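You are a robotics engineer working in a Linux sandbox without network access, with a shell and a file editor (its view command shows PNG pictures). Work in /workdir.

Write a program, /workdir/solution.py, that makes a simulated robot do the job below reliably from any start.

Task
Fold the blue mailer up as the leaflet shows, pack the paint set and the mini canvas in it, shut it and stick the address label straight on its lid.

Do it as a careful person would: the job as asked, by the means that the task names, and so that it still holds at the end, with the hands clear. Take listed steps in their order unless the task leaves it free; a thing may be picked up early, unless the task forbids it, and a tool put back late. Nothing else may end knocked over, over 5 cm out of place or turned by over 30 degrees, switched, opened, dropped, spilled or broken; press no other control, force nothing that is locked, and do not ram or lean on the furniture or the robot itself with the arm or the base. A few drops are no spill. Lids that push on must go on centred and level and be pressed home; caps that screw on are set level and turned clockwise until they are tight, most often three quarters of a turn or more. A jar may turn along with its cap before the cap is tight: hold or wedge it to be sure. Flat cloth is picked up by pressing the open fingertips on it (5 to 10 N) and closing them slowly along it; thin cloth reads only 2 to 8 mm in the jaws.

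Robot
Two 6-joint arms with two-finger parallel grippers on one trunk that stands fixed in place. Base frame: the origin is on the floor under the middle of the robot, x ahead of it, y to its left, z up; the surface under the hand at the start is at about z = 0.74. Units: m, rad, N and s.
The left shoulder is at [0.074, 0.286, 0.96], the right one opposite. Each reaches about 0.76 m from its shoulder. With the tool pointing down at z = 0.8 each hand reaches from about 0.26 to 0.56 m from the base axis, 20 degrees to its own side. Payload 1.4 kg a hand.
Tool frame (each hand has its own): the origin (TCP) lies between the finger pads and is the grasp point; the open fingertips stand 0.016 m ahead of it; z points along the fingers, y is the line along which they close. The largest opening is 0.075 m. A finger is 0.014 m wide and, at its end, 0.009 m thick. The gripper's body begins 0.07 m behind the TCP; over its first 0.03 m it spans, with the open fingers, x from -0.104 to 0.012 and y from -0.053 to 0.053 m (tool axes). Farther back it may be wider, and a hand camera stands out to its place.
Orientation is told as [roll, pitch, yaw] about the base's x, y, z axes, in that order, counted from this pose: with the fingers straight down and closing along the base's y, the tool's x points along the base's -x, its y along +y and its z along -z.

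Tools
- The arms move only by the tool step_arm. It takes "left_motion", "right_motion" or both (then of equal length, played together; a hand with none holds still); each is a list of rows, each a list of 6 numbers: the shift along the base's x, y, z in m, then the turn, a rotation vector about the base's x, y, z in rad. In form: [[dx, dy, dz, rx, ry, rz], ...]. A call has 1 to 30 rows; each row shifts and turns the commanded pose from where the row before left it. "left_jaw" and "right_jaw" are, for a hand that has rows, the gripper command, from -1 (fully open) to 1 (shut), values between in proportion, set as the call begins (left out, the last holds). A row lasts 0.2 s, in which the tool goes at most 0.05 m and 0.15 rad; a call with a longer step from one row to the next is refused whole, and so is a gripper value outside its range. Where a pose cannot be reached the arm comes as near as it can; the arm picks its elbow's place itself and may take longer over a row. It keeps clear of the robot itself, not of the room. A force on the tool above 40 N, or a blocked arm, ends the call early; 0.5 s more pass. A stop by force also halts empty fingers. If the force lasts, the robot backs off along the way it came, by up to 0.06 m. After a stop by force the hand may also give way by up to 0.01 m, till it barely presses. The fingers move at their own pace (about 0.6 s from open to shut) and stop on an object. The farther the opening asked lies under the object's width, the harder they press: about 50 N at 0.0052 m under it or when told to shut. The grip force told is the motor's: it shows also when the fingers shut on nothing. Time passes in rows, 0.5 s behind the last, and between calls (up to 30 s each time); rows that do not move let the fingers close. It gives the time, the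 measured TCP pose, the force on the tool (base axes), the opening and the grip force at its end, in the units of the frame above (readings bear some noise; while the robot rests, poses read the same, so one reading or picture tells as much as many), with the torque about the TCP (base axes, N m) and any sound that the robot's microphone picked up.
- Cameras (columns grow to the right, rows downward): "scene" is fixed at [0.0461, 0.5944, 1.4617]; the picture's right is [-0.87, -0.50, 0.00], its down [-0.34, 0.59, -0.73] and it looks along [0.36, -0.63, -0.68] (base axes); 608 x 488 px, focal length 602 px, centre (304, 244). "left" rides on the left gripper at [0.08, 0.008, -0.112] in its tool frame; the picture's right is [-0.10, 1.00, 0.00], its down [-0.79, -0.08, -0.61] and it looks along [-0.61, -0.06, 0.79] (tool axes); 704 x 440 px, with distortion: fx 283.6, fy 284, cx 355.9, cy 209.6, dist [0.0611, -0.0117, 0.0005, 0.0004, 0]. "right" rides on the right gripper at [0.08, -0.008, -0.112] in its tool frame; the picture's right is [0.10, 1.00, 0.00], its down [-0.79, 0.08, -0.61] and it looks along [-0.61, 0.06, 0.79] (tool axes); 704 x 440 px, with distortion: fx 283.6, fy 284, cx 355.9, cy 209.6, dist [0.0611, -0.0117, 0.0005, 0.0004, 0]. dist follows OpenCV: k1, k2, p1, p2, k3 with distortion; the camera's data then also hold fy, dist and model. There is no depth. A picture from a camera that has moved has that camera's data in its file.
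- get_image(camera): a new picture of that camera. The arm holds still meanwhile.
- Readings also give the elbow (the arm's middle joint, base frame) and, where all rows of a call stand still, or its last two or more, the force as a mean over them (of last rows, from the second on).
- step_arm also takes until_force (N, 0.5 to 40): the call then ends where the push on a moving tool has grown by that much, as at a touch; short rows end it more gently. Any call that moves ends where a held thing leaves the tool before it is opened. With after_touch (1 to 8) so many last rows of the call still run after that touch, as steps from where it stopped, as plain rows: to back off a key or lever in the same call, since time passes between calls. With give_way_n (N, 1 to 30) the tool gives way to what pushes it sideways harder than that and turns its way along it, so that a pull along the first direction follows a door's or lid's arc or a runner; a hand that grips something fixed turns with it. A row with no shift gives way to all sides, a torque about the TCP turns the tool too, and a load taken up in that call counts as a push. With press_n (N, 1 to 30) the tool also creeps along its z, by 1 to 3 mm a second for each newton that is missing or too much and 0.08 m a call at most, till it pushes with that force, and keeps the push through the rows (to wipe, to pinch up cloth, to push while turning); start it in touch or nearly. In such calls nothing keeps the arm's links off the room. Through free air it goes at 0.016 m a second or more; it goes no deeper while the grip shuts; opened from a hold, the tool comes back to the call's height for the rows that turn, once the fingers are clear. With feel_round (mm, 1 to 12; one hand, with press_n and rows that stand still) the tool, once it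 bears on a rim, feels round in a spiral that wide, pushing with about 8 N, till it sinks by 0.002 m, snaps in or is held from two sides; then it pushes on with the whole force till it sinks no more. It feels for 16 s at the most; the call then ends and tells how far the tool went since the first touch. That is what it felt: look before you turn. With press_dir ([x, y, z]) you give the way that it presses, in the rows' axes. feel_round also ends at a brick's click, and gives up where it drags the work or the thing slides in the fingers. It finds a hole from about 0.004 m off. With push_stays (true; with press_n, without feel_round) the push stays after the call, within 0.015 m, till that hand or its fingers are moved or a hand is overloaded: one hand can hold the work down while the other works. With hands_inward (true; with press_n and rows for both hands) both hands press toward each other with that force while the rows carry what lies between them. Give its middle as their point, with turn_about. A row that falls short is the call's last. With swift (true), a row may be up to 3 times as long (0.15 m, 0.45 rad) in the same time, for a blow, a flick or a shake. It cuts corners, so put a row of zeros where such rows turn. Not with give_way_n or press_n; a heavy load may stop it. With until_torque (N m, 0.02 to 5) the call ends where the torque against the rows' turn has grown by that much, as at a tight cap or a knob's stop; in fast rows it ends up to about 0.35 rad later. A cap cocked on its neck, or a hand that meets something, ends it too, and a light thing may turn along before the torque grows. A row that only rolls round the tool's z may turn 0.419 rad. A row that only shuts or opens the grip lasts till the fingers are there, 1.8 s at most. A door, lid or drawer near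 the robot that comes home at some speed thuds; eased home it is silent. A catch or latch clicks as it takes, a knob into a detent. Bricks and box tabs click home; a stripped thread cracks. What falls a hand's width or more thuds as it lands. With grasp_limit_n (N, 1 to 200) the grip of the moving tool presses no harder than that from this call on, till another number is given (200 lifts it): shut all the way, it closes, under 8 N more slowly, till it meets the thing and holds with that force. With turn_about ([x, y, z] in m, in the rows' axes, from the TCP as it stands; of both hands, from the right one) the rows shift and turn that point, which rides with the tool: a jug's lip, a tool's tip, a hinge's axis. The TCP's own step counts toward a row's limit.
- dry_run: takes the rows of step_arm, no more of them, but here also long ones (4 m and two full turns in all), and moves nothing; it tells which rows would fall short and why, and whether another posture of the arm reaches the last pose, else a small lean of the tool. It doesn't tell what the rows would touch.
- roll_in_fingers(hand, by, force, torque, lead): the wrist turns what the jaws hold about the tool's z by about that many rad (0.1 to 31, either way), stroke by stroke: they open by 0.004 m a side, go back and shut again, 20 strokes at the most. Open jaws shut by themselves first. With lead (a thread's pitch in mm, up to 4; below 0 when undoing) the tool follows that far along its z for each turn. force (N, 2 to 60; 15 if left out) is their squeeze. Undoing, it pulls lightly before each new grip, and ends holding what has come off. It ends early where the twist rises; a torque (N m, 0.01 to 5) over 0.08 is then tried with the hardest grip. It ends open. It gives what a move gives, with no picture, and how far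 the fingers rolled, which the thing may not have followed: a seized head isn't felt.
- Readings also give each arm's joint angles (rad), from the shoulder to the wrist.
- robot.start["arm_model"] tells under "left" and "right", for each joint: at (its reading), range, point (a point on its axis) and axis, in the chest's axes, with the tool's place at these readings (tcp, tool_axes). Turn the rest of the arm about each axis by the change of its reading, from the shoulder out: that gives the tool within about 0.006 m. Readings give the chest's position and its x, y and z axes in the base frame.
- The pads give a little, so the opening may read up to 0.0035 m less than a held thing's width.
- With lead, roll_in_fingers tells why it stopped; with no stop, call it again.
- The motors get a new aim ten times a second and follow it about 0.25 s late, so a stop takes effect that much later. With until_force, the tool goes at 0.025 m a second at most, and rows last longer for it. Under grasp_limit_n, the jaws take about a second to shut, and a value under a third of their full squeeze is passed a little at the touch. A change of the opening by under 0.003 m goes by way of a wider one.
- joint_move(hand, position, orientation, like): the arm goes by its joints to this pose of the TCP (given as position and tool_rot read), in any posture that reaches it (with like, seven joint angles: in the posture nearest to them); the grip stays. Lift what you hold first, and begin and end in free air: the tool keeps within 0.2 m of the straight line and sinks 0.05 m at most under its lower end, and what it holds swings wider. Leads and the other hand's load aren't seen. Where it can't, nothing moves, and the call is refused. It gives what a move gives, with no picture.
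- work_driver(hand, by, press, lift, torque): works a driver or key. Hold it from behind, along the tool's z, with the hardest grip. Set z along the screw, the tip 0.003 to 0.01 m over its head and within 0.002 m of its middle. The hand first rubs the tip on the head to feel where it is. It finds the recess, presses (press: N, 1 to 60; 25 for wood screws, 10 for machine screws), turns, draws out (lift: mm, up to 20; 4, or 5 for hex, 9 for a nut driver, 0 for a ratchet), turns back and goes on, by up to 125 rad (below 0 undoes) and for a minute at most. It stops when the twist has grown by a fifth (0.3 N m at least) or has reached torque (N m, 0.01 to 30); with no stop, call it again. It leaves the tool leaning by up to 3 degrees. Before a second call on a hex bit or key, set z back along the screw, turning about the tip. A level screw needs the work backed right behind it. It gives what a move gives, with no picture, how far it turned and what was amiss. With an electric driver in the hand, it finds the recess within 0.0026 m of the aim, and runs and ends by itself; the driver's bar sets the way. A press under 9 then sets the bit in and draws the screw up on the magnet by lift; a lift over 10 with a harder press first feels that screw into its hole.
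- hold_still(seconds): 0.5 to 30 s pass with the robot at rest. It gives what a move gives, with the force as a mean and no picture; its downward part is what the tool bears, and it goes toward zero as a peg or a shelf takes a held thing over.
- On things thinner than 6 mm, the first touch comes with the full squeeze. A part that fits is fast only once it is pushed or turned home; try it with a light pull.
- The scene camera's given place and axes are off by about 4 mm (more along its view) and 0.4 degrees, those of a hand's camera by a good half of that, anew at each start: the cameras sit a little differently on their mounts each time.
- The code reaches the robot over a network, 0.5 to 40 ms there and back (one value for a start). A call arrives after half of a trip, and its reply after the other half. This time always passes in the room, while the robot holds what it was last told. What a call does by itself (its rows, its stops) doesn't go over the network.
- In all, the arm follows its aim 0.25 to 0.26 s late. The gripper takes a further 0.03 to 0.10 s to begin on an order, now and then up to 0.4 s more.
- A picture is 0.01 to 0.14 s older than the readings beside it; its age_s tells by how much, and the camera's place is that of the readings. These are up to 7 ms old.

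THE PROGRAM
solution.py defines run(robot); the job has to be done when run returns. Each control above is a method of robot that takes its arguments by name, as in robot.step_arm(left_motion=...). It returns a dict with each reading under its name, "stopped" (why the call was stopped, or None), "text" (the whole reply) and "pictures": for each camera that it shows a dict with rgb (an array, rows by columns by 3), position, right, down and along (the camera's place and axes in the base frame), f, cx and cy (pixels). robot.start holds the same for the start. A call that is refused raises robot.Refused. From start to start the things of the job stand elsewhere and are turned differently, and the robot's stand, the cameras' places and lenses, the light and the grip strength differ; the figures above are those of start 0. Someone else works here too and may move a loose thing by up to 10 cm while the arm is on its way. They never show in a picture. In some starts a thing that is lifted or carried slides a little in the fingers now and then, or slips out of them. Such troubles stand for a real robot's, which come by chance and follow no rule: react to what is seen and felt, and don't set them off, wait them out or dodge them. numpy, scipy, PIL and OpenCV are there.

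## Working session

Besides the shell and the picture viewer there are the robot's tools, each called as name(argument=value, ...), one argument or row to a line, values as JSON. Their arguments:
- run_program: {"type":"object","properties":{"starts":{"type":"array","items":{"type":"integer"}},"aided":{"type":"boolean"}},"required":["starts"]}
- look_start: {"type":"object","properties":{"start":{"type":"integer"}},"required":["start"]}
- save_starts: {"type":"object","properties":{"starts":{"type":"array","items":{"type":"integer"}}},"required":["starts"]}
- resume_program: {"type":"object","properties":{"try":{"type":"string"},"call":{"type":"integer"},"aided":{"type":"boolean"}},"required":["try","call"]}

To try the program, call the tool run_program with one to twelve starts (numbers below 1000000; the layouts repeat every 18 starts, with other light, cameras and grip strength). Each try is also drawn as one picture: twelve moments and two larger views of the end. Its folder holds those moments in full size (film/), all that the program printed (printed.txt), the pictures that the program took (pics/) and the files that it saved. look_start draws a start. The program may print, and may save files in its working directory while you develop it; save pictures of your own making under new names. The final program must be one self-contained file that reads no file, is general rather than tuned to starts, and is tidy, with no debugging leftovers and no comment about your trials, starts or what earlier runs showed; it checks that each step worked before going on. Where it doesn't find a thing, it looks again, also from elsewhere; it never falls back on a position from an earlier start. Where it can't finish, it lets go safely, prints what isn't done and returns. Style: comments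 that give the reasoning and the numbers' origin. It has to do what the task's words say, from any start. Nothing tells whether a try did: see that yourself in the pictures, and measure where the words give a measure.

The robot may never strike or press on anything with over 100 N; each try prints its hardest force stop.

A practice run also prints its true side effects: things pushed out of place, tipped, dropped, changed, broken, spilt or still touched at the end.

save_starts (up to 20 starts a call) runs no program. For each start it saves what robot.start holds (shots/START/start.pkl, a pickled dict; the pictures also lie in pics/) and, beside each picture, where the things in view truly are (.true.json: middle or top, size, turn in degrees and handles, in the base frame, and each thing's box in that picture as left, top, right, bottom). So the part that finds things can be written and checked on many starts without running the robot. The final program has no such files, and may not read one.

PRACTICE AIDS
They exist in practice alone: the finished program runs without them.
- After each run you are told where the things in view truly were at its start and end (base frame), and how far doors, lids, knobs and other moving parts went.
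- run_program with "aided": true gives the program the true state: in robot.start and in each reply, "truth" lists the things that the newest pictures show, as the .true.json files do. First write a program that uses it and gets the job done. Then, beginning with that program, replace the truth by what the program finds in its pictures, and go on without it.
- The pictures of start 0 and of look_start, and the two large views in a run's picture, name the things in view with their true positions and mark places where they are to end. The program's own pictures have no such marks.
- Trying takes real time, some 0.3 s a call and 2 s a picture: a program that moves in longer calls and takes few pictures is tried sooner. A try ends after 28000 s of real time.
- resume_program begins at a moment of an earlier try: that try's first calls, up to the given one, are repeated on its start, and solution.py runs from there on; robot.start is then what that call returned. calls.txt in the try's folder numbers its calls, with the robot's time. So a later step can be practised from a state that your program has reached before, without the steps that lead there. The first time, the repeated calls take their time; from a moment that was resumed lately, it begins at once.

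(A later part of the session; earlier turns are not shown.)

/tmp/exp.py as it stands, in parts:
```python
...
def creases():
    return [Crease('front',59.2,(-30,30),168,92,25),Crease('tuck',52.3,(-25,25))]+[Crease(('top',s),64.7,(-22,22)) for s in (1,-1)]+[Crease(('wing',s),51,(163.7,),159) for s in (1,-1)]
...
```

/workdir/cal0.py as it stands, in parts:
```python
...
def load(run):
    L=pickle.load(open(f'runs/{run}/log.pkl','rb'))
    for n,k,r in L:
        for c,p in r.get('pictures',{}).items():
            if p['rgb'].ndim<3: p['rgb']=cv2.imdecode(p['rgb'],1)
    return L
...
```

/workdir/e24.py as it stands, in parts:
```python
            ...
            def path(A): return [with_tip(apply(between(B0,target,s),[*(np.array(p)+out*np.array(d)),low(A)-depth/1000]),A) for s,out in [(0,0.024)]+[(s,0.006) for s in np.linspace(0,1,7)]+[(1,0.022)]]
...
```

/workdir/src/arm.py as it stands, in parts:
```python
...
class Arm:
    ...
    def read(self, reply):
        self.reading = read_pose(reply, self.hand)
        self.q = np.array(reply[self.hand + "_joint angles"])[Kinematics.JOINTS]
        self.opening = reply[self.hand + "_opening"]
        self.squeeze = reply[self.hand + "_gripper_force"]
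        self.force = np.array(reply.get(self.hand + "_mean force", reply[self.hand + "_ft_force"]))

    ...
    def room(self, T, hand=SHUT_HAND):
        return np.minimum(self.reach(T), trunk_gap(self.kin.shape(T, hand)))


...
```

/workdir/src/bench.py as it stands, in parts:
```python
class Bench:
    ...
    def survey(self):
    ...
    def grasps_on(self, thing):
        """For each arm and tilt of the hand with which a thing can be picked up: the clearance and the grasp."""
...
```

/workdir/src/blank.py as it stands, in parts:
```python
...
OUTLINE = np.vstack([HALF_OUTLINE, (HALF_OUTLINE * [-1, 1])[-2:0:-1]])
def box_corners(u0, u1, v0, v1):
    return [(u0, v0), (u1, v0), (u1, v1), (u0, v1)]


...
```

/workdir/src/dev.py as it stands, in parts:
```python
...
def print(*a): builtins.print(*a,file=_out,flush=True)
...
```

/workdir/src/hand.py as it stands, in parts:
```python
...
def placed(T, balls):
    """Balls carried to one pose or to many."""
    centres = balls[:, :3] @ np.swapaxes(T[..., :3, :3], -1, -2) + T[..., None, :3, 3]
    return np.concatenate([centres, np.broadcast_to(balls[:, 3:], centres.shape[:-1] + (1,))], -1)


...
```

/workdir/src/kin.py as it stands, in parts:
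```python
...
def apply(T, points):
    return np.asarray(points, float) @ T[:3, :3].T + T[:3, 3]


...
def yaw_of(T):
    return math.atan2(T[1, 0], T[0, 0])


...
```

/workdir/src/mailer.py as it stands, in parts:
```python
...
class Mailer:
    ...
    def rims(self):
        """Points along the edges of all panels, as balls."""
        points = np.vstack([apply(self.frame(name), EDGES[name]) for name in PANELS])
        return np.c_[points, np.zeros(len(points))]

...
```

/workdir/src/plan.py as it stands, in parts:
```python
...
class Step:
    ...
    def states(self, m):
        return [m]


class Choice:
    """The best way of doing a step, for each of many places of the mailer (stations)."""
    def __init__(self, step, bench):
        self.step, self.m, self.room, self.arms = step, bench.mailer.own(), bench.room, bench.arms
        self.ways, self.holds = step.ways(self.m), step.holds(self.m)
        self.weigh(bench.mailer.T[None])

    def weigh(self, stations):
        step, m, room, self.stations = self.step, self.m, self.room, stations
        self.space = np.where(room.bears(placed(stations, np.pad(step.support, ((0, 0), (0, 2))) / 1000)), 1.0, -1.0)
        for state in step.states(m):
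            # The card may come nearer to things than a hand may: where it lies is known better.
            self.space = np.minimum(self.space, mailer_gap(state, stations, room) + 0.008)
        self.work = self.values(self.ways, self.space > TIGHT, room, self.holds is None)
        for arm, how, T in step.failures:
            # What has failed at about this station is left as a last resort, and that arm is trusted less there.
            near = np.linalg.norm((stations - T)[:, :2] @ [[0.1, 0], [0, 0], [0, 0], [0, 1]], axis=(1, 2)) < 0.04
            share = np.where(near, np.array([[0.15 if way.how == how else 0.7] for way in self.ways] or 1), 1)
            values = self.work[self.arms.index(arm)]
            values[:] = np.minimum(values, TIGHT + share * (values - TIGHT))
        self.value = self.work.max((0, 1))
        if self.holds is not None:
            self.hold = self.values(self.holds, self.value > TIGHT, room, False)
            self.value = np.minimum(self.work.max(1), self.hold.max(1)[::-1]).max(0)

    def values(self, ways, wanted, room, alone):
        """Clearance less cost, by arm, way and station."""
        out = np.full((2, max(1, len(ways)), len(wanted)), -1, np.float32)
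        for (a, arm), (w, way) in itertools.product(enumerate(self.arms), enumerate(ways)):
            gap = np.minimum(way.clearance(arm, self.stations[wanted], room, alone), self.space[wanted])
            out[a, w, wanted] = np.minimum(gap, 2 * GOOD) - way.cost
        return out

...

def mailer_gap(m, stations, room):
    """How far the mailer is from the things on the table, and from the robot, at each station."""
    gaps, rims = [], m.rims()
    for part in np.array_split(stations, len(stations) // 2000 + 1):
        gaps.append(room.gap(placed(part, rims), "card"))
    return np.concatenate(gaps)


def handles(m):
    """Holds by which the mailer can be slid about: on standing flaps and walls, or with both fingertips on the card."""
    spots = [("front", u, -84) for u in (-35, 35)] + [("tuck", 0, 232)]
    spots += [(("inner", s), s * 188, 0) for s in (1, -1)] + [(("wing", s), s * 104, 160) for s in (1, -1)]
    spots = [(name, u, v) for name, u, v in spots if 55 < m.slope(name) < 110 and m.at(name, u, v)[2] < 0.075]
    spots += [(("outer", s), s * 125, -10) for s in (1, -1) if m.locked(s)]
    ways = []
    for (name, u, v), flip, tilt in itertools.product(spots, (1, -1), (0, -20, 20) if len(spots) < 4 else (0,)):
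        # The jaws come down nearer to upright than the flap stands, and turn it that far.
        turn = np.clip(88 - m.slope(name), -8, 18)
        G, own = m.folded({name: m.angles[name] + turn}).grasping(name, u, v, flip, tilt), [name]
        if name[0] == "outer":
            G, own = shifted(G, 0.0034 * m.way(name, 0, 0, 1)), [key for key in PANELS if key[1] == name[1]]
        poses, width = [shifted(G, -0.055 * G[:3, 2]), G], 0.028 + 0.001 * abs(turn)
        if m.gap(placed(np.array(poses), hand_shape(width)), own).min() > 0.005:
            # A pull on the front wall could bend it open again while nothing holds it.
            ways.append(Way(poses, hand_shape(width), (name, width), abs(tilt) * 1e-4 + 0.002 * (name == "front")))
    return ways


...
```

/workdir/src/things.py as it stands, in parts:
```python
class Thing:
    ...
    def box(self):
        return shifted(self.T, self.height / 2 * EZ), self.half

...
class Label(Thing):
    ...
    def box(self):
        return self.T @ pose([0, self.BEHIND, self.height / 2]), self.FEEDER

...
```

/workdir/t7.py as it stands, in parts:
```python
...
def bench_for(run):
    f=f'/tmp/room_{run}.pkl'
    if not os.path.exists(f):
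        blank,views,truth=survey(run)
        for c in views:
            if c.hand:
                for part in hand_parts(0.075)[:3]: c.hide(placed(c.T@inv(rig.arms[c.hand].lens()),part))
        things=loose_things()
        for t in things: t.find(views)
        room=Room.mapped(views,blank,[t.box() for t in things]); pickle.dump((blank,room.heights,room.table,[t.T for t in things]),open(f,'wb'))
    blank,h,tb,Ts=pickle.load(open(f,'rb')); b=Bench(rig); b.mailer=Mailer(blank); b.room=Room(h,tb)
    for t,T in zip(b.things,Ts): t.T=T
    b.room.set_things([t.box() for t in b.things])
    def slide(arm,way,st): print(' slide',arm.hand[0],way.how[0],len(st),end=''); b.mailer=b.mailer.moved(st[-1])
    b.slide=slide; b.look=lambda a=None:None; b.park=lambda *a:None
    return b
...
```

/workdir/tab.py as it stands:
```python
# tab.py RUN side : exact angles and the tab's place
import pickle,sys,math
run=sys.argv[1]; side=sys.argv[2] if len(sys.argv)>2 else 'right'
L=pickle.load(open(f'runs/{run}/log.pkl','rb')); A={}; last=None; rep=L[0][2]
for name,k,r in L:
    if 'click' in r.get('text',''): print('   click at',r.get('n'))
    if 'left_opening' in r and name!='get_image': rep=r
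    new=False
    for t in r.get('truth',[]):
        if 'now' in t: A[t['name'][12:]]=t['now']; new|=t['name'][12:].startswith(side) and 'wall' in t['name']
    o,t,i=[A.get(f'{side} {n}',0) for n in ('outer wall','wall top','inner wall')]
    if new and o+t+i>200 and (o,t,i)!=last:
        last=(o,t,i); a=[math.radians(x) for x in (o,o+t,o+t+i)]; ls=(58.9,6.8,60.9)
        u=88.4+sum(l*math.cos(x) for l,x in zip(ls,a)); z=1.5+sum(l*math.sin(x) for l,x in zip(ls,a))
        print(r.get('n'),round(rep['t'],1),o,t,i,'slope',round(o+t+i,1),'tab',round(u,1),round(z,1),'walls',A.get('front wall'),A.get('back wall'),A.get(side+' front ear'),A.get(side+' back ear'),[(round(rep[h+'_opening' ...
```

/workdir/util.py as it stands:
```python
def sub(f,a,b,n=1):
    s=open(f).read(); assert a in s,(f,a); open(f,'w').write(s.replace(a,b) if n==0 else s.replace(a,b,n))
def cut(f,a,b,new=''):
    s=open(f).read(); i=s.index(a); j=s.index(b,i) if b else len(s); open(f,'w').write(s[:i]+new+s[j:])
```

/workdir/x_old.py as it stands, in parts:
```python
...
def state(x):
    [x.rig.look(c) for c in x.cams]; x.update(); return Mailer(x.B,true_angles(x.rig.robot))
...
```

```bash
cd /workdir; W=135 ./f '.' 081 | awk '/^## /{p=($2 ~ /start21$|start34$|start35$/); q=0; if(p)print} /mark d/{q=1} /mark f1/{q=0} p&&q' | grep -v '^station\|^ t '| cut -c1-125
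```

```text
## 081_start21
== mark d 517
 look 
-- roll a side wall over left (26, 1, 0) (('floor', -43, 15), (160, 18), 120) {'front': 86, 'back': 89, "('wing', 1)": 96, "(
 lift [113.8 23.1 90.4] [ 5. 2. -2.] 2.1 56 fw=84 rfe=82 riw=22 row=55 rwt=26 
 look riw=40 rwt=34 
!! a side wall doesn't stay up
 look 
-- roll a side wall over left (26, 1, 0) (('floor', -43, -20), (180, 27), 180) {'front': 84, 'back': 89, "('wing', 1)": 96, "
 lift [113.7 25.5 91.5] [ 6. 3. -0.] 0.1 42 rfe=80 riw=44 row=41 rwt=39 
 look riw=40 row=28 rwt=34 
 roll [178.4 25.8 49.4] [2. 2. 2.] 55.0 0 
 roll [133. 26.1 47.1] [4. 1. 2.] 55.0 0 riw=53 row=39 rwt=47 
 roll [124.3 26.4 40.2] [4. 1. 5.] 55.0 0 riw=62 row=41 rwt=55 
 roll [111.2 25.6 51.6] [ 1. -2. -4.] 46.2 1 riw=60 row=44 rwt=52 
 roll [97.3 25.7 58.7] [ 1. -2. -0.] 48.2 1 rfe=83 riw=53 row=60 rwt=45 
 roll [79.5 26.3 59.3] [5. 4. 1.] 52.3 1 rbe=88 rfe=87 riw=48 row=78 rwt=41 
 roll [69.4 25.9 53. ] [6. 4. 3.] 48.4 1 rfe=89 riw=50 row=89 rwt=45 
 roll [77. 25.8 50.9] [4. 3. 1.] 32.2 1 riw=63 row=87 rwt=54 
 over [77.5 25.7 54.4] [-2. -3. -0.] 18.8 6 riw=85 row=85 rwt=52 
 wipe 17.4 [80.7 24.7 52. ] [3. 1. 2.] 17.9 1 riw=90 row=87 rwt=56 
 ride [80.2 26. 31.7] [0. 0. 3.] 17.9 2 riw=98 row=89 rwt=68 
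 clamp [82.5 25.9 29.3] [3. 2. 3.] 9.0 14 riw=110 rwt=70 
 drag [86.9 27.1 12.3] [-0. 1. 19.] 9.3 12 riw=94 rwt=86 heard: click
 look 
 pressed [86.4 14. 61. ] [-2. -1. 17.] 0.1 39 riw=88 rwt=91 
 pressed [99.6 16.8 54.3] [ 3. -2. 29.] 0.1 39 riw=84 rwt=95 12 
 look l=-57 
## 081_start34
== mark d 537
-- roll a side wall over left (16, 1, -7) (('floor', -43, 15), (180, 18), 140) {'front': 88, 'back': 89, "('wing', 1)": 95, "
 lift [113.5 18.9 89.3] [ 6. 5. -2.] 1.7 58 riw=21 row=57 rwt=25 
 look riw=38 row=28 rwt=39 
 roll [175.9 18.3 49.2] [2. 3. 3.] 55.0 0 
 roll [130.8 18.2 49.1] [3. 3. 2.] 55.0 0 riw=48 row=41 rwt=53 
 roll [123.3 18.2 41.5] [3. 6. 4.] 55.0 0 riw=56 rwt=62 
 roll [109.8 18.2 51.8] [ 1. 0. -3.] 45.6 0 row=44 rwt=59 
 roll [97.6 18.5 56.9] [ 2. 0. -2.] 48.3 0 riw=52 row=58 rwt=53 
 roll [78. 18.2 58.2] [5. 2. 1.] 52.6 0 rbe=88 rfe=88 riw=45 row=80 rwt=46 
 roll [69.7 17.9 52.1] [3. 2. 1.] 47.9 0 rbe=90 rfe=90 riw=47 row=90 rwt=51 
 roll [76.1 18. 49.7] [6. 4. 1.] 32.0 2 riw=59 rwt=61 
 over [77.6 17.3 53.4] [2. 2. 1.] 23.7 1 riw=69 row=85 rwt=64 
 wipe 17.4 [78.8 14.6 52.5] [-1. -1. 3.] 16.9 1 l=-55 riw=85 row=87 
 ride [80.9 16.1 31.5] [1. 1. 2.] 16.9 1 riw=95 row=89 rwt=72 
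 clamp [82.8 15.9 29.4] [1. 0. 3.] 8.4 32 riw=111 rwt=70 
 drag [87.1 20.7 18.8] [-1. -2. 29.] 8.4 33 1 
 eased [82.5 15.9 29.5] [ 0. -0. 2.] 17.5 1 riw=102 rwt=65 
 clamp [83.6 15.9 28.5] [2. 2. 2.] 8.5 36 riw=111 rwt=69 
 drag [89.2 21.2 15.1] [ 0. 1. 38.] 8.5 37 riw=100 rwt=81 1 heard: click
 look 
 pressed [85.4 6.7 60.3] [-3. -1. 22.] 0.0 40 riw=85 rwt=95 1 
 pressed [89.5 10.5 52.5] [-1. -1. 31.] 0.0 40 2 
 look 
## 081_start35
== mark d 515
-- roll a side wall over left (26, 1, 0) (('floor', -28, 15), (160, 27), 120) {'front': 88, 'back': 88, "('wing', 1)": 95, "(
 lift [113.2 26.9 91.5] [ 0. -0. -1.] 2.0 60 riw=19 row=59 rwt=24 
 look riw=36 row=31 rwt=37 
 roll [176.9 27.4 52.8] [-1. 4. 2.] 54.8 0 
 roll [131.7 27.4 49.2] [ 1. -4. 0.] 54.7 0 riw=46 row=42 rwt=51 
 roll [125. 26.2 43.4] [ 1. -1. 3.] 54.9 0 riw=52 rwt=58 
 roll [113.7 25.3 50.9] [ 2. -7. -2.] 45.4 0 
 roll [98.8 25.1 58.6] [ 4. -7. -2.] 48.7 1 riw=48 row=58 rwt=50 
 roll [80.8 25.7 58.2] [ 3. -6. -1.] 51.8 0 rbe=88 rfe=88 riw=45 row=76 rwt=47 
 roll [70.3 26.7 51.1] [ 2. -0. -1.] 47.9 1 riw=47 row=88 rwt=51 
 roll [76. 27. 50.5] [-0. -5. -1.] 32.0 1 rbe=89 riw=56 rwt=59 
 over [78.4 27.7 53.3] [ 0. 5. -1.] 20.3 3 riw=71 row=84 rwt=62 
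 wipe 17.4 [82.3 26.1 51.4] [-0. -1. 2.] 17.4 3 riw=72 row=87 rwt=73 
 ride [82.3 26.5 33.1] [-1. 0. 5.] 17.2 2 riw=77 row=89 rwt=88 
 clamp [82. 26.6 32.6] [-1. -5. 10.] 16.2 8 riw=81 rwt=84 
 drag [86.2 36.7 11.4] [-0. 5. 14.] 16.6 7 riw=97 rwt=74 
 eased [85.7 26.9 17.7] [-0. -1. -0.] 18.3 1 fw=89 riw=100 rwt=70 1 
 clamp [86.3 27. 24.9] [-1. -3. -2.] 8.7 27 riw=109 1 
 drag [89.1 33.5 10.2] [-1. -4. 26.] 8.8 28 rfe=90 rwt=72 
 look rwt=70 
 pressed [85.5 13.5 61. ] [-1. -4. 21.] 0.1 43 
 pressed [86.2 17.6 54.1] [-2. -5. 30.] 0.1 43 
 look 
```

```bash
cd /workdir; for s in 35 34 21; do python3 tab.py 081_start$s | awk '!s[$3" "$4" "$5]++' | tail -n 13 | cut -c1-112; echo; done
```

```text
564 911.1 89.9 70.9 109.2 slope 270.0 tab 82.1 1.7 walls 89.2 87.5 89.5 89.5 [(8.7, 27), (0.0, 46)]
566 913.4 90.3 71.8 108.3 slope 270.4 tab 82.0 1.6 walls 89.2 87.5 89.8 89.8 [(8.8, 28), (0.0, 46)]
568 914.7 89.9 71.9 108.2 slope 270.0 tab 82.0 1.6 walls 89.2 87.5 89.5 89.5 [(8.8, 27), (0.0, 46)]
569 916.2 89.8 69.6 109.0 slope 268.4 tab 80.5 1.9 walls 89.2 87.4 89.5 89.5 [(60.0, 0), (0.0, 46)]
573 920.5 89.8 70.4 108.2 slope 268.4 tab 80.5 1.8 walls 89.2 87.4 89.4 89.4 [(0.1, 43), (0.0, 46)]
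575 921.4 89.8 70.8 107.7 slope 268.3 tab 80.4 1.8 walls 89.2 87.4 89.4 89.4 [(0.1, 43), (0.0, 46)]
577 927.0 89.7 71.0 107.2 slope 267.9 tab 80.1 1.8 walls 89.2 87.4 89.4 89.4 [(0.1, 42), (0.0, 46)]
578 928.5 89.8 69.9 108.2 slope 267.9 tab 80.0 1.9 walls 89.2 87.4 89.4 89.4 [(0.1, 43), (0.0, 46)]
582 936.3 89.8 69.6 108.4 slope 267.8 tab 79.9 1.9 walls 89.2 87.4 89.4 89.4 [(0.1, 42), (0.0, 46)]
586 943.0 89.8 69.6 108.3 slope 267.7 tab 79.8 1.9 walls 89.2 87.4 89.4 89.4 [(0.1, 42), (2.2, 60)]
587 947.6 86.5 55.3 90.0 slope 231.8 tab 49.0 16.6 walls 89.2 87.4 89.1 89.0 [(0.1, 43), (2.2, 60)]
591 951.3 86.5 55.4 90.0 slope 231.9 tab 49.1 16.6 walls 89.2 87.4 89.1 89.0 [(0.1, 43), (26.0, 0)]
594 953.0 86.5 55.4 89.9 slope 231.8 tab 49.0 16.6 walls 89.2 87.4 89.1 89.0 [(0.1, 43), (26.0, 0)]

588 957.0 90.0 68.7 111.3 slope 270.0 tab 82.1 2.0 walls 87.3 88.1 89.5 89.5 [(8.5, 36), (0.0, 44)]
   click at 590
590 959.8 90.0 80.7 99.7 slope 270.4 tab 82.1 0.6 walls 87.3 88.1 89.5 89.5 [(8.5, 37), (0.0, 45)]
591 959.8 90.0 80.8 99.6 slope 270.4 tab 82.1 0.6 walls 87.3 88.1 89.5 89.5 [(8.5, 37), (0.0, 45)]
592 961.1 89.6 81.0 99.4 slope 270.0 tab 82.1 0.6 walls 87.3 88.1 89.4 89.4 [(8.5, 38), (0.0, 44)]
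593 963.5 89.6 79.9 99.3 slope 268.8 tab 80.8 0.8 walls 87.3 88.1 89.4 89.4 [(59.6, 0), (0.0, 44)]
597 968.0 89.6 95.0 85.1 slope 269.7 tab 81.7 -1.0 walls 87.3 88.1 89.4 89.4 [(0.0, 40), (0.0, 44)]
599 969.2 89.5 95.3 84.8 slope 269.6 tab 81.7 -1.1 walls 87.3 88.1 89.4 89.4 [(0.0, 40), (0.0, 44)]
601 974.8 89.5 95.3 84.7 slope 269.5 tab 81.6 -1.1 walls 87.3 88.1 89.4 89.4 [(0.0, 40), (0.0, 44)]
602 976.3 89.5 95.0 85.0 slope 269.5 tab 81.6 -1.0 walls 87.3 88.1 89.4 89.4 [(0.0, 39), (0.0, 45)]
606 983.9 89.5 94.9 85.2 slope 269.6 tab 81.7 -1.0 walls 87.3 88.1 89.4 89.4 [(0.0, 40), (0.0, 45)]
608 987.4 89.5 94.8 85.2 slope 269.5 tab 81.6 -1.0 walls 87.3 88.1 89.4 89.4 [(0.0, 39), (31.9, 0)]
609 988.7 89.5 93.9 85.4 slope 268.8 tab 80.9 -0.9 walls 87.3 88.1 89.4 89.4 [(0.0, 40), (1.9, 58)]

583 905.8 87.5 50.6 100.4 slope 238.5 tab 54.1 13.0 walls 84.8 88.6 89.0 89.2 [(14.8, 6), (0.8, 0)]
584 907.3 88.0 55.9 99.4 slope 243.3 tab 57.6 10.0 walls 84.8 88.6 89.1 89.2 [(14.2, 5), (0.8, 0)]
585 913.8 86.7 56.2 90.3 slope 233.2 tab 49.9 15.6 walls 84.8 88.6 88.9 89.1 [(17.9, 1), (0.8, 0)]
587 915.2 88.8 67.8 97.9 slope 254.5 tab 67.1 4.4 walls 84.8 88.6 89.2 89.3 [(17.9, 2), (0.8, 0)]
589 917.1 90.0 69.5 110.5 slope 270.0 tab 82.0 1.9 walls 84.8 88.6 89.5 89.5 [(9.0, 14), (0.8, 0)]
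   click at 591
591 919.3 89.6 86.1 94.3 slope 270.0 tab 82.0 0.0 walls 84.8 88.6 89.4 89.4 [(9.3, 12), (0.8, 0)]
593 920.4 89.6 86.1 94.4 slope 270.1 tab 82.1 0.0 walls 84.8 88.6 89.4 89.4 [(9.3, 10), (0.8, 0)]
594 922.2 89.5 84.9 94.4 slope 268.8 tab 80.9 0.2 walls 84.8 88.6 89.4 89.4 [(60.2, 0), (0.8, 0)]
598 926.4 89.5 91.0 88.3 slope 268.8 tab 80.8 -0.5 walls 84.8 88.6 89.4 89.4 [(0.1, 39), (0.8, 0)]
600 927.5 89.5 95.2 84.1 slope 268.8 tab 80.9 -1.0 walls 84.9 88.6 89.3 89.4 [(0.1, 39), (0.8, 0)]
602 933.0 89.5 94.8 84.5 slope 268.8 tab 80.9 -1.0 walls 84.9 88.6 89.4 89.4 [(0.1, 39), (0.8, 0)]
623 971.0 89.5 94.7 84.6 slope 268.8 tab 80.9 -1.0 walls 84.9 88.6 89.4 89.4 [(0.1, 40), (25.4, 0)]
```

```bash
cd /workdir; cat > /tmp/p.py <<'E'
exec(open('util.py').read())
f='src/plan.py'
sub(f,"""        self.weigh(bench.mailer.T[None])

    def weigh(self, stations):
""","""        self.here = bench.mailer.T
        self.weigh(self.here[None])

    def weigh(self, stations):
""")
cut(f,"        for state in step.states(m):","        self.work = self.values","""        # The card may come nearer to things than a hand may, and where it lies already it has room.
        lying = np.where(np.abs(stations - self.here).max((1, 2)) < 1e-6, 1, rims_gap(m.rims(), stations, room))
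        swept = [state.rims()[np.abs(state.rims() - m.rims()).max(1) > 0.001] for state in step.states(m)]
        for gap in [lying] + [rims_gap(rims, stations, room) for rims in swept if len(rims)]:
            self.space = np.minimum(self.space, gap + 0.008)
""")
cut(f,"def mailer_gap(","def handles",'''def rims_gap(rims, stations, room):
    """How far points of the mailer are from the things on the table, and from the robot, at each station."""
    return np.concatenate([room.gap(placed(part, rims), "card") for part in np.array_split(stations, len(stations) // 2000 + 1)])


''')
sub(f,"mailer_gap(m, stations, room)","rims_gap(m.rims(), stations, room)")
E
python3 /tmp/p.py; cat > /tmp/t.py <<'E'
exec(open('t7.py').read().split("if __name__")[0])
for run in '081_start27 081_start21 081_start24 081_start25 081_start31 081_start34 081_start35 073_start11 074_start0 074_start1 073_start12 074_start10'.split():
    b=bench_for(run); cs=[Choice(c,b) for c in creases()]; T=b.mailer.T
    print(run[4:],T[:2,3],round(math.degrees(yaw_of(T))),[round(c.value[0]*1000) for c in cs],[round(min(c.space[0],.099)*1000) for c in cs],'c',b.goods[1].T[:2,3],round(math.degrees(yaw_of(b.goods[1].T))),[len(b.grasps_on(t)) for t in b.goods])
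E
python3 /tmp/t.py | cut -c1-230; python3 - <<'E'
import json,glob
for s in (0,1,10,12):
    d={}
    for f in glob.glob(f'/workdir/shots/{s}/pics/*.true.json'):
        j=json.load(open(f)); 
        for t in (j if isinstance(j,list) else j.get('things',j)):
            if 'mailer' not in t['name'] : d[t['name']+str(t.get('centre'))]=(t['name'],t.get('centre'),t.get('yaw'))
    print(s,[v for v in d.values() if 'canvas' in v[0] or 'paint' in v[0]])
E
```

```text
0 [('paint set', [0.382, -0.266, 0.751], 119.0), ('mini canvas', [0.498, -0.33, 0.748], 44.0)]
1 [('paint set', [0.563, -0.297, 0.751], 105.0), ('mini canvas', [0.362, -0.344, 0.748], -175.0)]
10 [('paint set', [0.496, -0.4, 0.749], 36.0), ('mini canvas', [0.255, -0.41, 0.748], 147.0)]
12 [('paint set', [0.436, -0.34, 0.749], 56.0), ('mini canvas', [0.66, -0.36, 0.748], -158.0)]Traceback (most recent call last):
  File "/tmp/t.py", line 3, in <module>
    b=bench_for(run); cs=[Choice(c,b) for c in creases()]; T=b.mailer.T
  File "<string>", line 5, in bench_for
  File "<string>", line 3, in survey
FileNotFoundError: [Errno 2] No such file or directory: 'runs/081_start27/survey.pkl'
```

```bash
cd /workdir; cat sv.py; cat src/survey.py | sed -n 1,106p; sed -n 60,92p src/things.py
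```

```text
exec(open('st.py').read())
def survey(run):
    Lg=load(run); blank,Ts,fix,truth=pickle.load(open(f'runs/{run}/survey.pkl','rb'))
    views=[Camera(p) for n,k,r in Lg[1:] for c,p in r.get('pictures',{}).items()][:len(Ts)]
    for c,(T,h) in zip(views,Ts): c.T=T; c.hand=h
    return blank,views,truth


def parked(arm):
    """Out of the cameras' way, above everything that stands on the table."""
    return pose([0.25, arm.side * 0.42, 0.98], DOWN)


def attitude(arm, yaw=0, outward=0, back=0):
    """Tool axes: turned inward by yaw, the wrist then leaning to its own side and to the robot (degrees)."""
    lean = np.radians([-arm.side * outward, -back, 0])
    return rot(lean) @ rot(np.radians(-arm.side * yaw) * EZ) @ DOWN


# The attitudes span those in which the hands later work; every other one is taken from higher up.
SURVEY_ATTITUDES = [(0, 0, 0), (0, 25, -15), (0, 45, 0), (-45, 35, 0), (-70, 15, 10), (-45, 0, 0), (0, -20, 10),
                    (0, 0, 35), (45, 30, 25), (85, 0, 30), (90, 35, 0), (90, 0, 0), (45, 15, -20), (40, 0, 0)]


def survey_pose(arm, lens, blank, axes, clearance):
    """The pose in this attitude from which the hand's camera sees most of the blank's rim."""
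    height = TABLE + clearance - (OPEN_HAND[:, :3] @ axes.T)[:, 2].min()
    rim = apply(blank, RIM[::4])
    # The leaflet stands just behind the blank.
    farthest = max(0.50, rim[:, 0].max())
    options = []
    for x, y in itertools.product(np.arange(0.22, 0.47, 0.03), np.arange(-0.08, 0.27, 0.03)):
        T = pose([x, arm.side * y, height], axes)
        shape = placed(T, OPEN_HAND)
        if shape[:, 0].max() < farthest and trunk_gap(shape) > 0.04:
            pixels = lens.project(rim, T @ arm.mount)
            # The gripper hides the picture's lower half; a view from nearer the middle is sharper.
            seen = lens.inside(pixels, 15) & (pixels[:, 1] < 250)
            options.append((-seen.mean() + 0.5 * np.linalg.norm(T[:2, 3] - rim[:, :2].mean(0)), x, y, T))
    for *_, T in sorted(options)[:25]:
        if arm.kin.margin(arm.kin.posture(T)) > 0.08:
            return T
    return None


def fit_calibration(rig, sightings, blank):
    """Both arms' calibrations and the blank's pose, from camera poses that were seen against the blank."""
    arms = list(rig.arms.values())
    size = len(Arm.SPREAD)
    weights = {id(c): c.arm.weight(c.q) for c, _, _ in sightings if c.arm}
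    whiten = [np.linalg.inv(np.linalg.cholesky(covariance)) for _, _, covariance in sightings]

    def unpack(z):
        fixes = {arm: Arm.USUAL + Arm.SPREAD * z[3 + k * size:3 + (k + 1) * size] for k, arm in enumerate(arms)}
        return on_table(*(np.r_[blank[:2, 3], yaw_of(blank)] + 0.05 * z[:3])), fixes

    def errors(z):
        place, fixes = unpack(z)
        out = [z]
        for (camera, seen, _), W in zip(sightings, whiten):
            arm, T = camera.arm, camera.given
            if arm:
                T = arm.correction(camera.q, fixes[arm], weights[id(camera)]) @ camera.reading @ arm.lens(fixes[arm])
            d = inv(place @ seen) @ T
            out.append(W @ np.r_[d[:3, 3], cv2.Rodrigues(d[:3, :3])[0].ravel()])
        return np.concatenate(out)

    z, left_over, _ = least_squares(errors, np.zeros(3 + 2 * size), 1e-3, 4.0, 3)
    place, fixes = unpack(z)
    for arm in arms:
        command = arm.solve(arm.aim)[0]
        arm.fix = fixes[arm]
        arm.aim = arm.correction(arm.q) @ command
    return place, left_over[len(z):].reshape(-1, 6)


def calibrate(bench):
    """Finds the flat blank and uses it as the target on which both arms are calibrated. Gives it and all the views."""
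    rig, arms = bench.rig, bench.arms
    start = [Camera(p) for p in rig.robot.start["pictures"].values()]
    bench.park()
    views = [rig.look(name) for name in ("scene",) + HANDS]
    blank, quality = find_blank(start + views)
    if quality < 0.5:
        raise Trouble("the flat mailer isn't to be seen")
    for arm in arms:
        lens = Camera(rig.robot.start["pictures"][arm.hand])
        # The first two views are of the things on the arm's own side.
        poses = [pose([0.36, arm.side * 0.33, 0.96], attitude(arm, -40)), pose([0.36, arm.side * 0.2, 0.96], attitude(arm, 40))]
        # 0.1 m clears the label feeder, the tallest thing near the blank.
        poses += [survey_pose(arm, lens, blank, attitude(arm, *angles), 0.15 - 0.05 * (k % 4 > 0))
                  for k, angles in enumerate(SURVEY_ATTITUDES)]
        for T in poses:
            if T is not None:
                with contextlib.suppress(Trouble):
                    bench.travel(arm, T)
                    views.append(rig.look(arm.hand))
        bench.park(arm)
    sightings = []
    for camera in views:
        found = locate_camera(camera, blank, 0.12 if camera.arm else 0.02)
        if found:
            # How far the scene camera's given pose may be off.
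            given = np.diag([0.004, 0.004, 0.008, 0.007, 0.007, 0.007]) ** 2 * (camera.arm is None)
            sightings.append((camera, found[0], found[1] + given))
    blank, errors = fit_calibration(rig, sightings, blank)
    for camera in views[1:]:
        camera.T = camera.arm.correction(camera.q) @ camera.reading @ camera.arm.lens()
    for camera, seen, _ in sightings:
        camera.T = blank @ seen
    debug('calibration', len(sightings), len(views), np.sqrt((errors ** 2).mean(0)))
    return blank, views
                       for camera, image, points, out in views)

        x = np.zeros(3)
        for reach in (0.006, 0.002):
            x = optimize.minimize(misfit, x, (np.linspace(-reach, reach, 6),), "Nelder-Mead", options={
                "initial_simplex": x + reach * np.eye(4, 3), "xatol": 1e-4, "fatol": 1.0}).x
        return moved(x)


class Label(Thing):
    """The label, which sticks out over the front edge of its dark feeder; its y runs toward the feeder."""
    BEHIND, FEEDER = 0.0475, np.array([0.06, 0.059, 0.0375])   # the feeder's middle from the label's; its half sizes

    def __init__(self):
        super().__init__("label", "white", 0.054, 0.07, 0)
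        self.height = 2 * self.FEEDER[2]

    def box(self):
        return self.T @ pose([0, self.BEHIND, self.height / 2]), self.FEEDER

    def layers(self):
        x, y, _ = self.FEEDER
        top = box_corners(-x, x, self.BEHIND - y, self.BEHIND + y)
        notch = self.outline[[0, 3, 2, 1]].clip([-1, self.BEHIND - y], 1)
        return [(self.outline, {"white": 1, "dark": -1, "wood": -1, "card": -1}),
                (np.vstack([top[:1], notch, top[1:]]), {"dark": 1, "white": -1, "wood": -1, "card": -1})]

    def silhouette(self, camera):
        return camera.shows("white")


def loose_things():
    return Thing("paint set", "orange", 0.11, 0.038, 0.018), Thing("canvas", "white", 0.076, 0.051, 0.017), Label()
```

```bash
cd /workdir; cat > /tmp/p.py <<'E'
exec(open('util.py').read())
sub('t7.py',"""    if not os.path.exists(f):
        blank,views""","""    if not os.path.exists(f) and not os.path.exists(f'runs/{run}/survey.pkl'):
        e=pickle.load(open(f'runs/{run}/marks.pkl','rb'))['a']['extra']; pickle.dump((e['B'],e['heights'].astype(float),e['table'],e['things']),open(f,'wb'))
    if not os.path.exists(f):
        blank,views""")
E
python3 /tmp/p.py; cat >> /tmp/t.py <<'E'
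ims=[]
for run in '081_start27 074_start0 074_start1 073_start12 074_start10 081_start35'.split():
    b=bench_for(run); R=b.room; im=np.dstack([np.uint8(255-np.clip(R.heights/0.2,0,1)*255-(R.heights>0)*0)]*3); im[R.heights>0]=im[R.heights>0]*[0.8,0.6,0.6]; im[~R.table]=(200,255,200)
    im=cv2.resize(im[:110,20:190].copy(),None,fx=3,fy=3,interpolation=0); px=lambda p: np.int32(np.c_[(p[:,1]+0.77)/R.CELL-20,p[:,0]/R.CELL]*3)
    cv2.polylines(im,[px(apply(b.mailer.T,np.pad(OUTLINE,((0,0),(0,1)))))],True,(255,0,0))
    for t in b.things: T,h=t.box(); cv2.polylines(im,[px(apply(T,np.pad(np.array(box_corners(-1,1,-1,1))*h[:2],((0,0),(0,1)))))],True,(0,0,255))
    ims.append(im[::-1,::-1])
cv2.imwrite('/workdir/z.png',np.vstack([np.hstack(ims[i:i+2]) for i in (0,2,4)]))
E
python3 /tmp/t.py | cut -c1-230
```

```text
start27 [ 0.52 -0.08] 33 [-76, -31, -100, -16, -43, 0] [99, 75, 95, 99, 81, 99] c [ 0.36 -0.43] 107 [7, 0]
start21 [ 0.44 -0.  ] 53 [-4, -1000, -71, -1, 2, 3] [99, -1000, 46, 99, 67, 98] c [ 0.35 -0.29] 63 [4, 1]
start24 [ 0.3  -0.07] -103 [4, 22, 2, 21, -12, -17] [72, 80, 78, 99, 89, 99] c [ 0.35 -0.35] 17 [4, 2]
start25 [ 0.36 -0.03] -110 [-3, -12, 19, 17, -39, -100] [99, 55, 99, 86, 56, 99] c [ 0.41 -0.43] 105 [7, 6]
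start31 [0.44 0.06] -135 [-96, -58, 28, -46, -100, -100] [99, 55, 81, 99, 99, 60] c [ 0.39 -0.32] 101 [5, 0]
start34 [0.37 0.03] -41 [28, 28, 13, -1000, -100, -14] [99, 49, 99, -1000, 99, 51] c [ 0.29 -0.16] 87 [5, 10]
start35 [ 0.28 -0.04] -74 [-3, -25, 28, 2, -87, -20] [45, 95, 99, 43, 99, 99] c [ 0.24 -0.42] 51 [7, 0]
start11 [ 0.22 -0.18] -91 [-1000, 20, 3, 5, 10, 28] [-1000, 20, 29, 36, 33, 99] c [ 0.45 -0.28] 57 [6, 6]
start0 [ 0.35 -0.01] -100 [-9, -100, 25, 28, -50, -76] [99, 71, 53, 99, 99, 86] c [ 0.5  -0.33] 45 [7, 0]
start1 [ 0.4  -0.07] -122 [1, -1000, 20, 4, -33, -100] [89, 4, 98, 73, 22, 68] c [ 0.35 -0.34] 5 [7, 0]
start12 [ 0.47 -0.05] 106 [-100, -1000, -22, 28, -1000, 27] [99, -1000, 94, 91, -1000, 99] c [ 0.66 -0.36] 24 [7, 0]
start10 [ 0.41 -0.13] -11 [1, -8, 4, 14, -100, 5] [99, 99, 83, 99, 99, 99] c [ 0.26 -0.41] 148 [4, 0]
```

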